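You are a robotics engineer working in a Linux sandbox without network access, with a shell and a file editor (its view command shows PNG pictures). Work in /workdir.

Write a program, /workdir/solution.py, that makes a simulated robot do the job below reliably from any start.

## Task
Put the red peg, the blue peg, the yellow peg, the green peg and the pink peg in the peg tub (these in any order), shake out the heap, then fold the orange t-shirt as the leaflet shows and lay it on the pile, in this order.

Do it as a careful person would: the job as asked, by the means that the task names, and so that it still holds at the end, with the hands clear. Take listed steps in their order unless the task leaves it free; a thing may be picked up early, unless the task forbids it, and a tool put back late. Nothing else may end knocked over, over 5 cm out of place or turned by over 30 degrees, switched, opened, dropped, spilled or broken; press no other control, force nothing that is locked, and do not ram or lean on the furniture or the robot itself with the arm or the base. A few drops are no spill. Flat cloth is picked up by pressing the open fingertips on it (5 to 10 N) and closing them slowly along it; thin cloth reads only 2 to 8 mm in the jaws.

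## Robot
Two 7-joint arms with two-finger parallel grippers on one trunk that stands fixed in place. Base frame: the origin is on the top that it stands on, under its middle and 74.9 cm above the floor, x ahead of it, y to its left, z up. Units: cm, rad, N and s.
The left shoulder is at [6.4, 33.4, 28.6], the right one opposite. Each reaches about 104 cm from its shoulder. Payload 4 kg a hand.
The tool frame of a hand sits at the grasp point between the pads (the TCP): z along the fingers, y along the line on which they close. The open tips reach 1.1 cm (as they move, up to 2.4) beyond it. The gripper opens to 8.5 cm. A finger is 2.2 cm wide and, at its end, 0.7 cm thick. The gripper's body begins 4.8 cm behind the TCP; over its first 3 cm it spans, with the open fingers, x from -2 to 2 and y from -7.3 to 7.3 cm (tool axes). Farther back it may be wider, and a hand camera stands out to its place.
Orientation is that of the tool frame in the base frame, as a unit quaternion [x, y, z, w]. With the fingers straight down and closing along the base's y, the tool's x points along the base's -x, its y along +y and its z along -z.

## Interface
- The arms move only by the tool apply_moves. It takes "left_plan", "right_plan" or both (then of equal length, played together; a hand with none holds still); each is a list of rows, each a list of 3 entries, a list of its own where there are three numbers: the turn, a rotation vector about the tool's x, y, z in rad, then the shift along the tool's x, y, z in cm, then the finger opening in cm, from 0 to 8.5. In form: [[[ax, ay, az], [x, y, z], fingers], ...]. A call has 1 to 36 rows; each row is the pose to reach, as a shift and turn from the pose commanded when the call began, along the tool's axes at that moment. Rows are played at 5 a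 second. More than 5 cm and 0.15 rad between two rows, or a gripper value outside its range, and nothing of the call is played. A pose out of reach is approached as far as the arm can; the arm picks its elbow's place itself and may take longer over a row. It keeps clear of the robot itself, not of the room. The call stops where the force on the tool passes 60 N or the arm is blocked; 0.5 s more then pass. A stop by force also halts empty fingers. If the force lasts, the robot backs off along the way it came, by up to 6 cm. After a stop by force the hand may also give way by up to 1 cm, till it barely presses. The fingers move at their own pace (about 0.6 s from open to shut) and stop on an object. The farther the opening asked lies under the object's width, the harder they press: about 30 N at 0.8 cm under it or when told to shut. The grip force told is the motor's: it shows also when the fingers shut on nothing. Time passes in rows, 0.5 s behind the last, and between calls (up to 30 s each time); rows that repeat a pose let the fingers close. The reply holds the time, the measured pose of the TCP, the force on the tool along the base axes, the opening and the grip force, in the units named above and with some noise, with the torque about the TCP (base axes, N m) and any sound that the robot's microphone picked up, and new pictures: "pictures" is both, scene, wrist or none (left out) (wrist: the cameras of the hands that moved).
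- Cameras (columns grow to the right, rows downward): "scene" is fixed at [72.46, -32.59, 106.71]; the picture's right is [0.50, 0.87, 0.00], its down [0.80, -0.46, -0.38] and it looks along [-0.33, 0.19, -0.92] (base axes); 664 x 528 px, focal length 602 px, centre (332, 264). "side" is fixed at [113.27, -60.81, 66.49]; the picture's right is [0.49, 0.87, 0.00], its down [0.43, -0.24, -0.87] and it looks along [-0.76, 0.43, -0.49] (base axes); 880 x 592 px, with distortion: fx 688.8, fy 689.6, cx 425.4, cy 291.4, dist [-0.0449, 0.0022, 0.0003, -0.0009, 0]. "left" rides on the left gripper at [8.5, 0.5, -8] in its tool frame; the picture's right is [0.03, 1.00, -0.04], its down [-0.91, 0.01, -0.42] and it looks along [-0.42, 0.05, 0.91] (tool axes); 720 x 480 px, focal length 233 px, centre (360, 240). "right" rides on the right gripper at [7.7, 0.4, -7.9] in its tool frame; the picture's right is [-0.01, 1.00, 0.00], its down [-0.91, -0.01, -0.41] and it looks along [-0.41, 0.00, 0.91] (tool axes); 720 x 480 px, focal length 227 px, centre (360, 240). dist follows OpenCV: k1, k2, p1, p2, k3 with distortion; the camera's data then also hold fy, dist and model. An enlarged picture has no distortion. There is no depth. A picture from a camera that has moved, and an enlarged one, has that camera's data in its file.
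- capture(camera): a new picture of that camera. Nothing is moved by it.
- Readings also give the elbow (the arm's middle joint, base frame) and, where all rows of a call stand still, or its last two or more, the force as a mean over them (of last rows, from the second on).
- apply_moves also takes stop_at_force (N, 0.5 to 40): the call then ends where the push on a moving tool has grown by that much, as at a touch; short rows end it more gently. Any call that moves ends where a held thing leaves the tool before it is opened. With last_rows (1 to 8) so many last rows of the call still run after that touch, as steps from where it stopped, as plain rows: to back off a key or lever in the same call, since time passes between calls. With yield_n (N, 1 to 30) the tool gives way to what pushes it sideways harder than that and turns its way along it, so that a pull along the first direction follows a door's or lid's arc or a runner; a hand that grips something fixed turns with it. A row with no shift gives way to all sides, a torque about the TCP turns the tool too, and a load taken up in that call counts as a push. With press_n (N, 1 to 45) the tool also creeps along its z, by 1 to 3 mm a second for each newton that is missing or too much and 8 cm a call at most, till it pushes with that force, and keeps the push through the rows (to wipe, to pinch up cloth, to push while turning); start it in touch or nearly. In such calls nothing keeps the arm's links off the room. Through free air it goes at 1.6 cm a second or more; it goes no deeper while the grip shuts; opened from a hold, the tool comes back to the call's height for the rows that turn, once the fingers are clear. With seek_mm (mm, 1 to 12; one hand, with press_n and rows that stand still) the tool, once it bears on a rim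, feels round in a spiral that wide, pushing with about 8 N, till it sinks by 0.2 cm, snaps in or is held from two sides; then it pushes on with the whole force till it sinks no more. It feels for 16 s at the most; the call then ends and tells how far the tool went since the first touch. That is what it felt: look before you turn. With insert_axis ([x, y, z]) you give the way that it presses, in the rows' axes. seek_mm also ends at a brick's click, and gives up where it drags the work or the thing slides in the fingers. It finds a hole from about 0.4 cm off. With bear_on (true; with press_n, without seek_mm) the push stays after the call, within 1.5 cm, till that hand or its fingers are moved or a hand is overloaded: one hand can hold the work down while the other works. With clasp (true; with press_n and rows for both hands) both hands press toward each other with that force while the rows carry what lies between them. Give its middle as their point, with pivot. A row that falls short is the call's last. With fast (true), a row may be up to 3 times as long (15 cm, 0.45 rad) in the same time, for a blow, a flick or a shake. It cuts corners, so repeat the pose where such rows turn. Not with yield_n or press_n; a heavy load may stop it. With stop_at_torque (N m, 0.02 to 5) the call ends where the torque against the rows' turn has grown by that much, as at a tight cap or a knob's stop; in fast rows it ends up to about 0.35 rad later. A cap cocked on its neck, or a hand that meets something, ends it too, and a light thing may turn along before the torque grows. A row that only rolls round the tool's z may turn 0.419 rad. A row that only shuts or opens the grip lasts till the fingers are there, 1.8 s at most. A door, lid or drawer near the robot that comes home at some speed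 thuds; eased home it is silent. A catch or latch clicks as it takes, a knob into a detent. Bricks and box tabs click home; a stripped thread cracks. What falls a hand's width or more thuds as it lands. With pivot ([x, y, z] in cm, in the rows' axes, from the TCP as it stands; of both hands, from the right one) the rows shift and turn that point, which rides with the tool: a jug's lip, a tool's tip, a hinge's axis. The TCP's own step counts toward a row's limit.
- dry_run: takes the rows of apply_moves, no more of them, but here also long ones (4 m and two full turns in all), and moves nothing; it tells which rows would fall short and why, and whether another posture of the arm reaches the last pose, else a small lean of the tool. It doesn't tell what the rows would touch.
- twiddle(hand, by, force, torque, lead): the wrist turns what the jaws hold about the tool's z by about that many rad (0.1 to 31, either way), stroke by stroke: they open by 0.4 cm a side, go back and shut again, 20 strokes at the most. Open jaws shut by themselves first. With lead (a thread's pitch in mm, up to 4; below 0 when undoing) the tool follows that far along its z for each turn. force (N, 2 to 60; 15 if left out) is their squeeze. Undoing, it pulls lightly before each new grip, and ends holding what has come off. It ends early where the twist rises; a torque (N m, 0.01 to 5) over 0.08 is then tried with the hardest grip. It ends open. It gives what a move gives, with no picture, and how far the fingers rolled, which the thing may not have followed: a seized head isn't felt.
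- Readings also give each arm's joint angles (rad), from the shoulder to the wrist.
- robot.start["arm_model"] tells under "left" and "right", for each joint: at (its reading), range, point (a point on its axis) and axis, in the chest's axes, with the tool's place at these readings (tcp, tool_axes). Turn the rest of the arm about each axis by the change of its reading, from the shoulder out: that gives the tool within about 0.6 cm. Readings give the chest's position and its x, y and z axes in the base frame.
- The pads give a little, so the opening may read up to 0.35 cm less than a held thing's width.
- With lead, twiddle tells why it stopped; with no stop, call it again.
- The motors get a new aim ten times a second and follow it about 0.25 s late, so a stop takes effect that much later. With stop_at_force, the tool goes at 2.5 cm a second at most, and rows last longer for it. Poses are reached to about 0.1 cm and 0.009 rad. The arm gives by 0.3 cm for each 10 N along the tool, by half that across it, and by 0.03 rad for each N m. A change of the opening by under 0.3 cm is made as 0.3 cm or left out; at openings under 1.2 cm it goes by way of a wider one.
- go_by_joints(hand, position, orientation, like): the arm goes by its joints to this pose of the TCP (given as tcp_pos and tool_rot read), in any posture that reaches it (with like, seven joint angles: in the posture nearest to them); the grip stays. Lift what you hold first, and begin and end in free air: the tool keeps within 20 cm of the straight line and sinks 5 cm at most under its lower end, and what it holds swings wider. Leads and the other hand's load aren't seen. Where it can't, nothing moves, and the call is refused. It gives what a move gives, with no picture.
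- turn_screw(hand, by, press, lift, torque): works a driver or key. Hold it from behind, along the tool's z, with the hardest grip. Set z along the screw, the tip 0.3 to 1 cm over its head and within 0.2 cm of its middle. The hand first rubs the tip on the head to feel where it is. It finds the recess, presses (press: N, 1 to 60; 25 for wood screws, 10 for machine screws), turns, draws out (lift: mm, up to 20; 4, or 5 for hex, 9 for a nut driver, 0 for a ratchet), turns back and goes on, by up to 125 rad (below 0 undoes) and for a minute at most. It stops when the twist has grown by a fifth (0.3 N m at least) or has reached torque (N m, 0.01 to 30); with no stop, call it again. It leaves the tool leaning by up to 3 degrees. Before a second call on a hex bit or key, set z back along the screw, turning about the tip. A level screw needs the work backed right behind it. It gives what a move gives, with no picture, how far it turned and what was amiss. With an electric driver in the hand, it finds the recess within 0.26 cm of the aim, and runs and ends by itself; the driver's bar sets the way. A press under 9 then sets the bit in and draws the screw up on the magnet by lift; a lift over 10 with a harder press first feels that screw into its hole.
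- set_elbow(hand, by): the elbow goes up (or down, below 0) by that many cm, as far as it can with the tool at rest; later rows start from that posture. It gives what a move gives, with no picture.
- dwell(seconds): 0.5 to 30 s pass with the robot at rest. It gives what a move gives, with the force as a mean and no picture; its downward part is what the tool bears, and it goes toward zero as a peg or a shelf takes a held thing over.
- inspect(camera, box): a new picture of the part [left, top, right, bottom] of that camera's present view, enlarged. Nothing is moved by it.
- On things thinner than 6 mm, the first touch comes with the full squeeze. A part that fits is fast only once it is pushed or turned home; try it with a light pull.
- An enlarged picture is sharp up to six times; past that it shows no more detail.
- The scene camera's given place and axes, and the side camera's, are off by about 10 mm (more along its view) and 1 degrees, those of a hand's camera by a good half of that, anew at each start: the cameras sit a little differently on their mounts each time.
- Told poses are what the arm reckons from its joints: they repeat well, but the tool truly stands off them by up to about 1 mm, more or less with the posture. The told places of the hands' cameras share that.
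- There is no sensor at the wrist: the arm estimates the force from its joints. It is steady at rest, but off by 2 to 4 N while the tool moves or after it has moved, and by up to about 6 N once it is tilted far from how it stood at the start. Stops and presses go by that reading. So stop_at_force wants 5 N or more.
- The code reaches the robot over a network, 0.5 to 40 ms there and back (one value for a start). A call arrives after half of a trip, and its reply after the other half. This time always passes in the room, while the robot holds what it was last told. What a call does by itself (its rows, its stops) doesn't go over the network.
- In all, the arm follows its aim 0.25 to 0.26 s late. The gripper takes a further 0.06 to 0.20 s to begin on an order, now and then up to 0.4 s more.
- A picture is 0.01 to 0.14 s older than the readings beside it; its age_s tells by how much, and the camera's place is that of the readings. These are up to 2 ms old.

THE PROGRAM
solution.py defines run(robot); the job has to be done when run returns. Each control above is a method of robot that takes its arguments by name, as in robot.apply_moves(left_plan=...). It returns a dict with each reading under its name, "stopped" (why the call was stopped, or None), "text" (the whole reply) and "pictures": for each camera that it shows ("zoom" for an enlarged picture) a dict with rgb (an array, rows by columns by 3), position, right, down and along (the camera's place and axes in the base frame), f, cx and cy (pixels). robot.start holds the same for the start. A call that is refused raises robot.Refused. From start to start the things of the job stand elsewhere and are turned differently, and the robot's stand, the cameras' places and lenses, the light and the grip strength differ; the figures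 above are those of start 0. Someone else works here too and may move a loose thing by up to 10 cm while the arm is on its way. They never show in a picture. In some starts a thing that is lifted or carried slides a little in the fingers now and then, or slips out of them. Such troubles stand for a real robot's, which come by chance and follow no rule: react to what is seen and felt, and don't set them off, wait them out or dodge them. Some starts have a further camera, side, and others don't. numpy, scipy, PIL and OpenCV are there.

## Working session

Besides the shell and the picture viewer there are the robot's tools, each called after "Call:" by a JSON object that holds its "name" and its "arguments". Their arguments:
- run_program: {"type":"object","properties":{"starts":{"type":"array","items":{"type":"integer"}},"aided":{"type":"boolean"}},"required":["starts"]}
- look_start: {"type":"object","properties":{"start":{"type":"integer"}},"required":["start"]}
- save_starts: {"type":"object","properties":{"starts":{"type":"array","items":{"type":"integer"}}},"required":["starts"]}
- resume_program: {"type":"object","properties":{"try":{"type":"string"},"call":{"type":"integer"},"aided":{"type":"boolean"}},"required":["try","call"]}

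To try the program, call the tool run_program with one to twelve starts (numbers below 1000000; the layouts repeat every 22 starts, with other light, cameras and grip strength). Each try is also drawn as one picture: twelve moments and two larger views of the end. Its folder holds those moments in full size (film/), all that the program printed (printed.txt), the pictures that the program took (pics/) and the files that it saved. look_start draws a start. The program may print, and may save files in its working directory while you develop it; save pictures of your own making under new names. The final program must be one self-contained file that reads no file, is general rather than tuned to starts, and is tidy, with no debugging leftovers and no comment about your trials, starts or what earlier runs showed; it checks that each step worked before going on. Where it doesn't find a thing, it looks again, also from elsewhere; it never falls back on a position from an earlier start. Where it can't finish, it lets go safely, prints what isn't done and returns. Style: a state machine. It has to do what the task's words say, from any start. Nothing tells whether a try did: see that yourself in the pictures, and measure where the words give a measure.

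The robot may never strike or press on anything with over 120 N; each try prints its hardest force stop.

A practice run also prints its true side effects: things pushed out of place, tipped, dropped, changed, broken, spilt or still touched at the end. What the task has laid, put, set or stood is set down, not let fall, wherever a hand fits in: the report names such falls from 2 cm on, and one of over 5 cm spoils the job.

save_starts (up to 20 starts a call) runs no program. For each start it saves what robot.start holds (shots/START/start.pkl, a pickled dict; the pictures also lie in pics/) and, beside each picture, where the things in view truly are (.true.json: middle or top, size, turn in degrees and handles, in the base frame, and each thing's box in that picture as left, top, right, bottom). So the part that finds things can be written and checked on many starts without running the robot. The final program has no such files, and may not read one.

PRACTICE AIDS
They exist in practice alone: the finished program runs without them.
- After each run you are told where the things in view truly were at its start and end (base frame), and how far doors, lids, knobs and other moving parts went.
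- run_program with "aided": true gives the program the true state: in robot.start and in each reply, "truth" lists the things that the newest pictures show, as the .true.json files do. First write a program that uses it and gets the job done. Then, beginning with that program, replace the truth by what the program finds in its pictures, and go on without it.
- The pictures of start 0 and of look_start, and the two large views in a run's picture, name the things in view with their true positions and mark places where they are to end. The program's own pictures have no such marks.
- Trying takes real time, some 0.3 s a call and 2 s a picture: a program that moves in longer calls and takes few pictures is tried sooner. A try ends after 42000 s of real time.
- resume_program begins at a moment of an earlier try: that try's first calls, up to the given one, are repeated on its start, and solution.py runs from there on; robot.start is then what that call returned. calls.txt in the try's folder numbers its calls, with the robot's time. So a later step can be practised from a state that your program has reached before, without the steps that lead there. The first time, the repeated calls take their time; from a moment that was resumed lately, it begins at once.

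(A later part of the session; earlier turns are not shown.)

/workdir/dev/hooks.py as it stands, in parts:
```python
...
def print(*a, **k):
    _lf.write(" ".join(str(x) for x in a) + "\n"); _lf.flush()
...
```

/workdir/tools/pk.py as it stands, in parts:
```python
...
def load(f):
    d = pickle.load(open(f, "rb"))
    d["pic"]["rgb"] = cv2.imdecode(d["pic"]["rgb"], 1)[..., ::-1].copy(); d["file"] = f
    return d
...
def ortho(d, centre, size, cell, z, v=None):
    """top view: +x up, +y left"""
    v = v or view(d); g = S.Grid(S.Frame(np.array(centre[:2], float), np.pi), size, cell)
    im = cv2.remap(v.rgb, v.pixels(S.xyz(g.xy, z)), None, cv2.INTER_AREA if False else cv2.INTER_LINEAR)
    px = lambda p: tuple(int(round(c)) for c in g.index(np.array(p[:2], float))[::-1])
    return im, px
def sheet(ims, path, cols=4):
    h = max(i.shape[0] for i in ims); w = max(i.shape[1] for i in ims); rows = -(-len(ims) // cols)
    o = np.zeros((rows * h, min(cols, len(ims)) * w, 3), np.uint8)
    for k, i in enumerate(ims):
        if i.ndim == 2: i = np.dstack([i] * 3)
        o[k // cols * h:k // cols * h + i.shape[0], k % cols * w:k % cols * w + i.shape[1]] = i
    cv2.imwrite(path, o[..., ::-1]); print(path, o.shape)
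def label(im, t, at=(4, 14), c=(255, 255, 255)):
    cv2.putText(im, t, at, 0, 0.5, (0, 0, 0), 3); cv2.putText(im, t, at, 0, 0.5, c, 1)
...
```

```bash
cd /workdir && sed -n 254,345p runs/043_start123/log.txt | sed -E 's/\[[0-9]+s\] //; s/^ +//' | cut -c1-260; ls runs/043_start123/p2*.pkl | tr '\n' ' '; cat tools/pk.py
```

```text
== fetch_pile t=384.7 c204
== see_pile t=384.7 c204
c205 t=387.8 apply_m10 R[78.7,-16.1,23.7] h-0 l[24,5] o3.96 F[-1,2,-1] sw6
c206 t=387.8 capture
pile [98.7, -13.4] 99.0 true [98.5, -13.3, 3.9] 7.0
c207 t=401.0 apply_m15 L[89.1,2.1,9.8] h-81 l[35,-16] o0.0 F[3,1,0] sw5 R[94.2,-31.1,9.5] h-66 l[39,10] o0.0 F[-2,2,-1] sw10
c208 t=402.9 set_elb R[94.3,-31.1,10.5] h-66 l[39,10] o0.0 F[-2,3,-1] sw4
c209 t=405.3 apply_m5 L[89.2,2.1,-0] h-81 l[41,0] o0.0 F[0,-0,-0] sw1 R[94.4,-31,0.1] h-81 l[38,12] o0.0 F[-1,4,-2] sw3
c210 t=406.2 apply_m2 L[89.4,-0.1,0.1] h-81 l[41,0] o0.0 F[1,2,1] sw1 R[94,-28.9,0] h-81 l[39,12] o0.0 F[-2,1,0] sw3
c211 t=407.7 apply_m5 L[90,-0.4,0.1] h-81 l[40,2] o0.0 F[-1,14,2] sw1 R[94,-29.1,0.2] h-82 l[39,11] o0.0 F[1,-10,0] sw3
c212 t=414.5 apply_m31 L[82,-0.5,0.3] h-141 l[25,-21] o0.0 F[4,3,1] sw10 R[64.2,-9.5,0.3] h-141 l[-0,10] o0.0 F[-2,2,4] sw11
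c213 t=416.0 apply_m1 L[83.6,0.2,0.4] h-141 l[25,-21] o0.0 F[-1,-1,-0] sw9 R[62.4,-10.4,0.1] h-141 l[-0,10] o0.0 F[-1,3,1] sw11
c214 t=418.3 apply_m5 L[88.2,3.1,10.5] h-137 l[33,-24] o0.0 F[2,1,-0] sw9 R[58.6,-12.4,10.5] h-137 l[5,15] o0.0 F[-1,2,-0] sw10
fetch_pile: the hands did not hold the board
== recover t=418.3 c214
== clear_hands t=418.3 c214
c215 t=419.6 apply_m1 L[88.2,3.1,11.6] h-138 l[32,-25] o2.81 F[3,2,-1] sw9 R[58.5,-12.4,11] h-137 l[5,16] o2.81 F[-0,2,-0] sw11
c216 t=420.6 apply_m2 L[90.3,8.7,13.7] h-137 l[32,-25] o2.81 F[3,1,-0] sw9 R[60.8,-18,13.8] h-137 l[5,16] o2.81 F[-2,3,0] sw11
c217 t=424.6 apply_m11 L[41.9,43.9,36] h-45 l[-0,0] o3.08 F[-2,-0,-1] sw1 R[41.9,-44,35.9] h-75 l[0,0] o3.08 F[1,1,1] sw3
== check_packet t=424.6 c217
c218 t=427.7 apply_m8 R[42.7,-12,36.5] h-45 l[-0,-0] o4.0 F[0,2,1] sw3
c219 t=427.7 capture
c220 t=427.7 inspect # open 0.25 top 5.4 own [[40.0, -23.0], [41.0, -25.0], [50.0, -24.0], [46.0, -17.0]] neck [40.0, -25.0, 0.0]
M c220 check_packet length=21.6 width=17.7 out=0.366 fill=0.934 at [48.0, -18.0] 216 open 0.25
== fetch_pile t=427.7 c220
== see_pile t=427.7 c220
c221 t=431.0 apply_m8 R[68.7,-4.8,25.5] h-60 l[23,7] o4.0 F[-1,1,-1] sw6
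c222 t=431.0 capture
pile [77.9, -13.2] 29.0 true [77.9, -13.2, 3.9] -63.0
c223 t=442.6 apply_m11 L[62.6,-5.4,10.6] h-61 l[10,-3] o0.0 F[0,0,0] sw2 R[76.3,-30.4,10.4] h-61 l[17,1] o0.0 F[-0,1,-0] sw5
c224 t=445.1 apply_m5 L[62.7,-5.5,0.1] h-61 l[10,-1] o0.0 F[-1,1,1] sw2 R[76.5,-30.3,-0] h-61 l[10,-1] o0.0 F[-1,2,0] sw5
c225 t=446.0 apply_m2 L[63.6,-7.3,0.1] h-61 l[10,-1] o0.0 F[0,1,0] sw2 R[75.3,-28.4,0.1] h-61 l[10,-2] o0.0 F[1,2,1] sw5
c226 t=447.6 apply_m5 L[64.2,-7.8,0.2] h-61 l[9,-0] o0.0 F[-8,14,5] sw1 R[75,-28.4,0.1] h-62 l[10,-2] o0.0 F[8,-9,0] sw6
c227 t=450.1 apply_m10 L[60.5,-2.9,0.1] h-46 l[3,-3] o0.0 F[-11,15,8] sw2 R[76.3,-19.8,0.3] h-47 l[11,-0] o0.0 F[14,-17,-2] sw4
c228 t=450.8 apply_m1 L[59.5,-2.3,0.2] h-46 l[4,-3] o0.0 F[0,-1,1] sw2 R[76.8,-19.4,0] h-47 l[11,-0] o0.0 F[-1,1,1] sw4
c229 t=453.0 apply_m4 L[58.9,-1.2,10.4] h-47 l[5,-5] o0.0 F[-0,0,0] sw2 R[78.4,-22.1,10.6] h-47 l[11,0] o0.0 F[1,3,1] sw3
== see_pile t=453.0 c229
c230 t=455.9 apply_m11 L[41.9,44.2,35.9] h-30 l[0,-0] o3.0 F[1,-2,-2] sw0 R[64.3,-1.6,25.7] h-45 l[11,4] o4.0 F[-1,0,1] sw3
c231 t=455.9 capture
pile [74.8, -2.5] 38.0 true [75.1, -2.5, 3.9] -52.0
== lay_on_pile t=455.9 c231
c232 t=458.0 apply_m6 R[41.7,-13.4,36.5] h-30 l[0,0] o4.0 F[0,2,0] sw1
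c233 t=458.0 capture
c234 t=458.0 inspect # open 0.25 top 5.4 own [[40.0, -23.0], [41.0, -25.0], [50.0, -24.0], [46.0, -17.0]] neck [40.0, -25.0, 0.0]
c235 t=464.0 apply_m16 L[51.8,-6.5,5] h111 l[-5,-18] o5.48 F[1,0,-0] sw12 R[59.3,-18.9,5.1] h-54 l[-6,-12] o5.48 F[1,2,1] sw7
c236 t=465.5 set_elb L[51.8,-6.4,5.1] h111 l[-5,-18] o5.48 F[0,2,0] sw6
c237 t=467.1 apply_m4 L[51.9,-6.5,0.3] h111 l[-6,-19] o5.48 F[1,0,1] sw5 R[59.3,-18.7,0.3] h-54 l[-6,-12] o5.48 F[1,3,3] sw7
c238 t=468.3 apply_m1 L[50.5,-7,0.2] h111 l[-5,-19] o0.72 F[2,0,4] sw5 R[58.1,-19.5,0.3] h-54 l[-6,-12] o0.8 F[-2,2,8] sw7
c239 t=475.8 apply_m33 L[81.4,12.9,29.8] h116 l[29,-7] o0.68 F[2,-2,1] sw6 R[90.3,2,29.9] h-50 l[41,26] o0.72 F[-3,3,-0] sw2
c240 t=479.6 apply_m16 L[64.4,-1.5,6.5] h115 l[8,-17] o0.68 F[0,2,2] sw6 R[73.6,-12.3,6.4] h-50 l[11,1] o0.72 F[0,2,2] sw6
c241 t=480.9 apply_m1 L[64.4,-1.6,6.2] h115 l[8,-17] o4.48 F[-1,2,0] sw6 R[73.6,-12.3,6.5] h-50 l[10,0] o4.52 F[0,2,-1] sw6
c242 t=483.0 apply_m4 L[60.5,-4.7,6.3] h115 l[16,-15] o4.48 F[1,1,-0] sw7 R[69.8,-15.6,6.4] h-50 l[10,-0] o4.52 F[0,2,-0] sw6
c243 t=483.9 apply_m2 L[60.5,-4.9,13.5] h116 l[16,-16] o4.48 F[1,0,0] sw7 R[69.8,-15.5,13.4] h-50 l[11,-0] o4.52 F[-1,2,1] sw6
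== check_pile t=483.9 c243
c244 t=487.7 apply_m13 L[42.3,44.1,35.9] h60 l[0,-0] o4.48 F[1,0,-1] sw0 R[65.3,1.8,35.2] h-45 l[22,10] o4.0 F[0,2,-1] sw4
c245 t=487.7 capture
c246 t=487.7 inspect # open 0.27 top 8.9 own [[78.0, 4.0], [83.0, 0.0], [82.0, -7.0], [75.0, -1.0]] neck [83.0, 3.0, 5.0]
M c246 check_pile collar=1.58 length=22.6 width=18.1 dv=-0.718 du=-0.141 turn=3.67 edges=1.48 out=0.537 pull=1.59 nu=-0.908 nv=10.5 at [48.0, -18.0] 216 open 0.27
== return_pile t=487.7 c246
== see_pile t=487.7 c246
c247 t=490.1 apply_m8 R[57.9,-1.3,25.1] h-45 l[22,9] o4.0 F[-0,-0,0] sw5
c248 t=490.1 capture
pile [74.7, -2.6] 38.0 true [75.1, -2.5, 3.9] -52.0
c249 t=494.8 apply_m15 L[83.3,13,9.6] h38 l[20,-15] o0.0 F[2,-2,-1] sw2 R[57.1,-7.3,10.6] h23 l[6,3] o0.0 F[0,2,2] sw5
c250 t=496.6 apply_m5 L[83.6,13.3,0.3] h38 l[20,-15] o0.0 F[2,0,0] sw2 R[57.2,-7.5,0.7] h38 l[5,4] o0.0 F[-4,2,11] sw7
c251 t=497.5 apply_m2 L[81.8,11.8,0.1] h38 l[20,-15] o0.0 F[1,-1,0] sw3 R[58.9,-6,0.2] h38 l[5,3] o0.0 F[-6,-0,15] sw6
c252 t=499.1 apply_m5 L[80.8,11.2,0.1] h38 l[20,-15] o0.0 F[6,5,-0] sw2 R[60.1,-5.2,0.2] h38 l[5,3] o0.0 F[-8,-4,15] sw6
c253 t=506.4 apply_m34 L[86.6,-9,-0.1] h99 l[40,1] o0.0 F[2,0,0] sw3 R[96.6,-19.8,-0.1] h99 l[39,13] o0.0 F[-7,5,6] sw6
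c254 t=507.3 apply_m2 L[85.2,-7.6,-0] h99 l[41,1] o0.0 F[2,-2,0] sw6 R[98,-21.1,-0.1] h99 l[39,13] o0.0 F[-8,5,8] sw6
plan worst 18.6 0.02s {'left': [[79.0, -3.0, 1.0], [79.0, -3.0, 11.0]], 'right': [[103.0, -26.0, 1.0], [103.0, -26.0, 11.0]]}
c255 t=511.0 apply_m11 L[79.4,-2.6,10.5] h120 l[28,-16] o0.0 F[0,0,-1] sw4 R[103.2,-26.5,9.9] h120 l[51,21] o0.0 F[-1,1,0] sw7
return_pile: the hands did not hold the board
== recover t=511.0 c255
== clear_hands t=511.0 c255
c256 t=513.0 apply_m1 L[79.4,-2.6,11.2] h120 l[28,-16] o2.81 F[0,0,-2] sw4 R[103.3,-26.5,11.3] h120 l[51,21] o2.81 F[-2,2,-0] sw6
c257 t=514.0 apply_m2 L[82,2.9,13.9] h120 l[28,-16] o2.81 F[1,-0,-0] sw4 R[103.2,-26.5,13.3] h120 l[51,21] o2.81 F[-2,4,-3] sw6
c258 t=518.6 apply_m12 L[42,43.9,36] h60 l[0,0] o3.08 F[1,0,1] sw0 R[42,-44.1,35.6] h45 l[0,-0] o3.08 F[0,0,0] sw2
== return_pile t=518.6 c258
== see_pile t=518.6 c258
c259 t=521.8 apply_m11 R[77.7,-16.7,23.7] h30 l[23,6] o4.0 F[-0,2,0] sw1
c260 t=521.8 capture
c261 t=523.6 apply_m4 R[80.2,-17.2,30.9] h30 l[35,9] o4.0 F[-0,1,-2] sw1
c262 t=523.6 capture
pile [104.4, -8.0] 134.9 true [105.2, -7.7, 3.9] 6.0
plan worst 115.4 0.14s {'right': [[80.0, -17.0, 31.0], [86.0, -18.0, 27.0], [93.0, -19.0, 23.0], [99.0, -21.0, 19.0], [105.0, -23.0, 16.0], [111.0, -25.0, 16.0], [111.0, -25.0, 11.0], [111.0, -25.0, 0.0], [110.0, -23.0, 0.0], [107.0, -26.0, 0.0], [102.0, -28.0
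plan worst 115.4 0.15s {'left': [[42.0, 44.0, 36.0], [53.0, 40.0, 31.0], [64.0, 34.0, 31.0], [74.0, 25.0, 31.0], [82.0, 13.0, 31.0], [88.0, -1.0, 16.0], [88.0, -1.0, 11.0], [88.0, -1.0, 11.0], [88.0, -1.0, 11.0], [88.0, -1.0, 11.0], [88.0, -1.0, 11.0], [88.0, 
plan worst 115.4 0.15s {'right': [[80.0, -17.0, 31.0], [86.0, -18.0, 27.0], [93.0, -19.0, 23.0], [99.0, -21.0, 19.0], [105.0, -23.0, 16.0], [111.0, -25.0, 16.0], [111.0, -25.0, 11.0], [111.0, -25.0, 11.0], [111.0, -25.0, 11.0], [111.0, -25.0, 11.0], [111.0, -2
c263 t=526.5 apply_m8 R[42.2,-44.1,36] h30 l[0,0] o4.0 F[2,1,0] sw0
plan worst 115.4 0.17s {'right': [[42.0, -44.0, 36.0], [56.0, -44.0, 31.0], [70.0, -43.0, 26.0], [84.0, -39.0, 21.0], [98.0, -33.0, 16.0], [111.0, -25.0, 16.0], [111.0, -25.0, 11.0], [111.0, -25.0, 0.0], [110.0, -23.0, 0.0], [107.0, -26.0, 0.0], [102.0, -28.0,
plan worst 115.4 0.17s {'left': [[42.0, 44.0, 36.0], [53.0, 40.0, 31.0], [64.0, 34.0, 31.0], [74.0, 25.0, 31.0], [82.0, 13.0, 31.0], [88.0, -1.0, 16.0], [88.0, -1.0, 11.0], [88.0, -1.0, 11.0], [88.0, -1.0, 11.0], [88.0, -1.0, 11.0], [88.0, -1.0, 11.0], [88.0, 
plan worst 115.4 0.16s {'right': [[42.0, -44.0, 36.0], [56.0, -44.0, 31.0], [70.0, -43.0, 26.0], [84.0, -39.0, 21.0], [98.0, -33.0, 16.0], [111.0, -25.0, 16.0], [111.0, -25.0, 11.0], [111.0, -25.0, 11.0], [111.0, -25.0, 11.0], [111.0, -25.0, 11.0], [111.0, -25
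return_pile: the arms can't get there
runs/043_start123/p203.pkl runs/043_start123/p204.pkl runs/043_start123/p206.pkl runs/043_start123/p219.pkl runs/043_start123/p220.pkl runs/043_start123/p222.pkl runs/043_start123/p231.pkl runs/043_start123/p233.pkl runs/043_start123/p234.pkl runs/043_start123/p245.pkl runs/043_start123/p246.pkl runs/043_start123/p248.pkl runs/043_start123/p260.pkl runs/043_start123/p262.pkl runs/043_start123/p266.pkl runs/043_start123/p270.pkl runs/043_start123/p274.pkl """helpers to load saved pictures of runs"""
import sys, glob, pickle, types, os
import numpy as np, cv2
def lib():
    src = "".join(open(f).read() for f in sorted(glob.glob("/workdir/dev/src/*.py")))
    open("/tmp/lib_src.py", "w").write(src)
    m = types.ModuleType("sol"); sys.modules["sol"] = m
    exec(compile(src, "/tmp/lib_src.py", "exec"), m.__dict__)
    return m
S = lib()
def load(f):
    d = pickle.load(open(f, "rb"))
    d["pic"]["rgb"] = cv2.imdecode(d["pic"]["rgb"], 1)[..., ::-1].copy(); d["file"] = f
    return d
def files(run, s): return sorted(glob.glob(f"/workdir/runs/{run:03d}_start{s}/p[0-9]*.pkl"))
def un(v): return S.Frame(v[1], v[2]) if isinstance(v, tuple) and len(v) == 3 and isinstance(v[0], str) and v[0] == "F" else v
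def room(d):
    r = S.Room(); m = d["mem"]
    for k, v in m["room"].items(): setattr(r, k, un(v))
    n = r.grid.shape[0] * r.grid.shape[1]
    r.top = np.unpackbits(m["top"])[:n].reshape(r.grid.shape) > 0; r.bare = np.unpackbits(m["bare"])[:n].reshape(r.grid.shape) > 0
    r.update(); return r
def view(d):
    if d["zoom"] and "raw" not in d:
        p = view(load(d["file"][:-7] + f"{int(d['file'][-7:-4]) - 1:03d}.pkl")); z = S.View(d["pic"], d["hand"]).corrected(d["mem"]["error"])
        return z.balanced_like(p, S.xyz(S.Frame(np.mean(d["mem"]["job"]["laid"], 0), 0.0).corners((40, 40)), d["mem"]["room"]["table"]))
    return S.View(d["pic"], d["hand"]).balanced(d["mem"]["tint"][d["hand"]]).corrected(d["mem"]["error"])
def ortho(d, centre, size, cell, z, v=None):
    """top view: +x up, +y left"""
    v = v or view(d); g = S.Grid(S.Frame(np.array(centre[:2], float), np.pi), size, cell)
    im = cv2.remap(v.rgb, v.pixels(S.xyz(g.xy, z)), None, cv2.INTER_AREA if False else cv2.INTER_LINEAR)
    px = lambda p: tuple(int(round(c)) for c in g.index(np.array(p[:2], float))[::-1])
    return im, px
def sheet(ims, path, cols=4):
    h = max(i.shape[0] for i in ims); w = max(i.shape[1] for i in ims); rows = -(-len(ims) // cols)
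    o = np.zeros((rows * h, min(cols, len(ims)) * w, 3), np.uint8)
    for k, i in enumerate(ims):
        if i.ndim == 2: i = np.dstack([i] * 3)
        o[k // cols * h:k // cols * h + i.shape[0], k % cols * w:k % cols * w + i.shape[1]] = i
    cv2.imwrite(path, o[..., ::-1]); print(path, o.shape)
def label(im, t, at=(4, 14), c=(255, 255, 255)):
    cv2.putText(im, t, at, 0, 0.5, (0, 0, 0), 3); cv2.putText(im, t, at, 0, 0.5, c, 1)
def marks(im, px, d):
    t = d["truth"].get("orange t-shirt")
    if t:
        for k, c in enumerate(t["own_corners"]): cv2.circle(im, px(c), 4, (0, 0, 255) if k < 2 else (0, 160, 0), 1); label(im, "HhCc"[k], px(c))
        cv2.circle(im, px(t["neck"]), 4, (0, 0, 0), 1); label(im, "N", px(t["neck"]))
def shirt(d):
    v = view(d); r = room(d)
    c = (v.position + v.axes[2] * (r.table - v.position[2]) / v.axes[2][2])[:2]
    t = d["truth"].get("orange t-shirt"); c = np.mean(d["mem"]["job"]["laid"], 0)
    return S.Shirt(v, r, S.Grid(S.Frame(np.array(c[:2], float), 0.0), (76, 76), 0.125))
def zooms(run, s): return [d for d in map(load, files(run, s)) if d["zoom"]]
```

```bash
cd /workdir && cat > tools/tmp.py <<'E'
import sys; sys.path.insert(0,'/workdir/tools')
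from pk import *
ims=[]
for c in (206,222,231,248,262):
    d=load(f"/workdir/runs/043_start123/p{c:03d}.pkl")
    print(c,{k:(np.round(v['centre'],1).tolist(),v.get('turn'),v.get('size')) for k,v in d['truth'].items() if 'peg' not in k and 'orange' not in k})
    t=[v for k,v in d['truth'].items() if 'pile' in k or 'cream' in k][0]
    im,px=ortho(d,t['centre'],(50,50),0.11,d['mem']['room']['table']+0.9); label(im,str(c)); ims.append(im)
ims.append(cv2.resize(load("/workdir/runs/043_start123/p248.pkl")['pic']['rgb'],(454,303)))
sheet(ims,'/workdir/view/a.png',3)
print(d['truth'].keys()); print([v for k,v in d['truth'].items() if 'peg' not in k and 'orange' not in k])
E
python3 tools/tmp.py | cut -c1-900
```

```text
206 {'folding leaflet': ([51.3, 25.2, 13.2], None, [42.0, 19.3, 26.5]), 'folded cream t-shirt': ([98.5, -13.3, 3.9], None, [18.9, 22.9, 2.1]), 'pile board': ([99.0, -13.4, 0.4], None, [21.0, 26.0, 0.9]), 'folded blue t-shirt': ([98.8, -13.1, 1.8], None, [18.9, 22.9, 2.1])}
222 {'folding leaflet': ([51.3, 25.2, 13.2], None, [42.0, 19.3, 26.5]), 'folded cream t-shirt': ([77.9, -13.2, 3.9], None, [18.9, 22.9, 2.1]), 'pile board': ([76.8, -15.5, 0.4], None, [21.0, 26.0, 0.9]), 'folded blue t-shirt': ([78.3, -14.3, 1.8], None, [18.9, 22.9, 2.1])}
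231 {'folding leaflet': ([51.3, 25.2, 13.2], None, [42.0, 19.3, 26.5]), 'folded cream t-shirt': ([75.1, -2.5, 3.9], None, [18.9, 22.9, 2.1]), 'pile board': ([73.8, -4.9, 0.4], None, [21.0, 26.0, 0.9]), 'folded blue t-shirt': ([75.3, -3.6, 1.8], None, [18.9, 22.9, 2.1])}
248 {'folding leaflet': ([51.3, 25.2, 13.2], None, [42.0, 19.3, 26.5]), 'folded cream t-shirt': ([75.1, -2.5, 3.9], None, [18.9, 22.9, 2.1]), 'pile board': ([73.8, -4.9, 0.4], None, [21.0, 26.0, 0.9]), 'folded blue t-shirt': ([75.3, -3.6, 1.8], None, [18.9, 22.9, 2.1])}
262 {'folding leaflet': ([51.3, 25.2, 13.2], None, [42.0, 19.3, 26.5]), 'folded cream t-shirt': ([105.2, -7.7, 3.9], None, [18.9, 22.9, 2.1]), 'pile board': ([106.8, -13.6, 0.4], None, [21.0, 26.0, 0.9]), 'folded blue t-shirt': ([105.8, -7.2, 1.8], None, [18.9, 22.9, 2.1])}
/workdir/view/a.png (910, 1365, 3)
dict_keys(['red peg', 'peg tub inside', 'blue peg', 'yellow peg', 'green peg', 'pink peg', 'orange t-shirt', 'folding leaflet', 'peg board', 'peg tub', 'folded cream t-shirt', 'pile board', 'folded blue t-shirt'])
[{'name': 'folding leaflet', 'centre': [51.3, 25.2, 13.2], 'size': [42.0, 19.3, 26.5], 'yaw': 2.0, 'tilt': 0, 'foot_top_z': [-0.1, 26.4], 'call': 262}, {'name': 'folded cream t-shirt', 'centre': [105.2, -7.7, 3.9], 'size': [18.9, 22.9, 2.1], 'yaw': 6.0, 'tilt': 0, 'foot_top_z': [2.9, 5.0], 'call': 262}, {'name': 'pile board', 'centre': [106.8, -13.6, 0.4], 'size': [21.0, 26.0, 0.9], 'yaw': 38.0, 'tilt': 0, 'foot_top_z': [-0.1, 0.8], 'call': 262}, {'name': 'folded blue t-shirt', 'centre': [105.8, -7.2, 1.8], 'size': [18.9, 22.9, 2.1], 'yaw': -1.0, 'tilt': 0, 'foot_top_z': [0.6, 3.0], 'call': 262}]
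```

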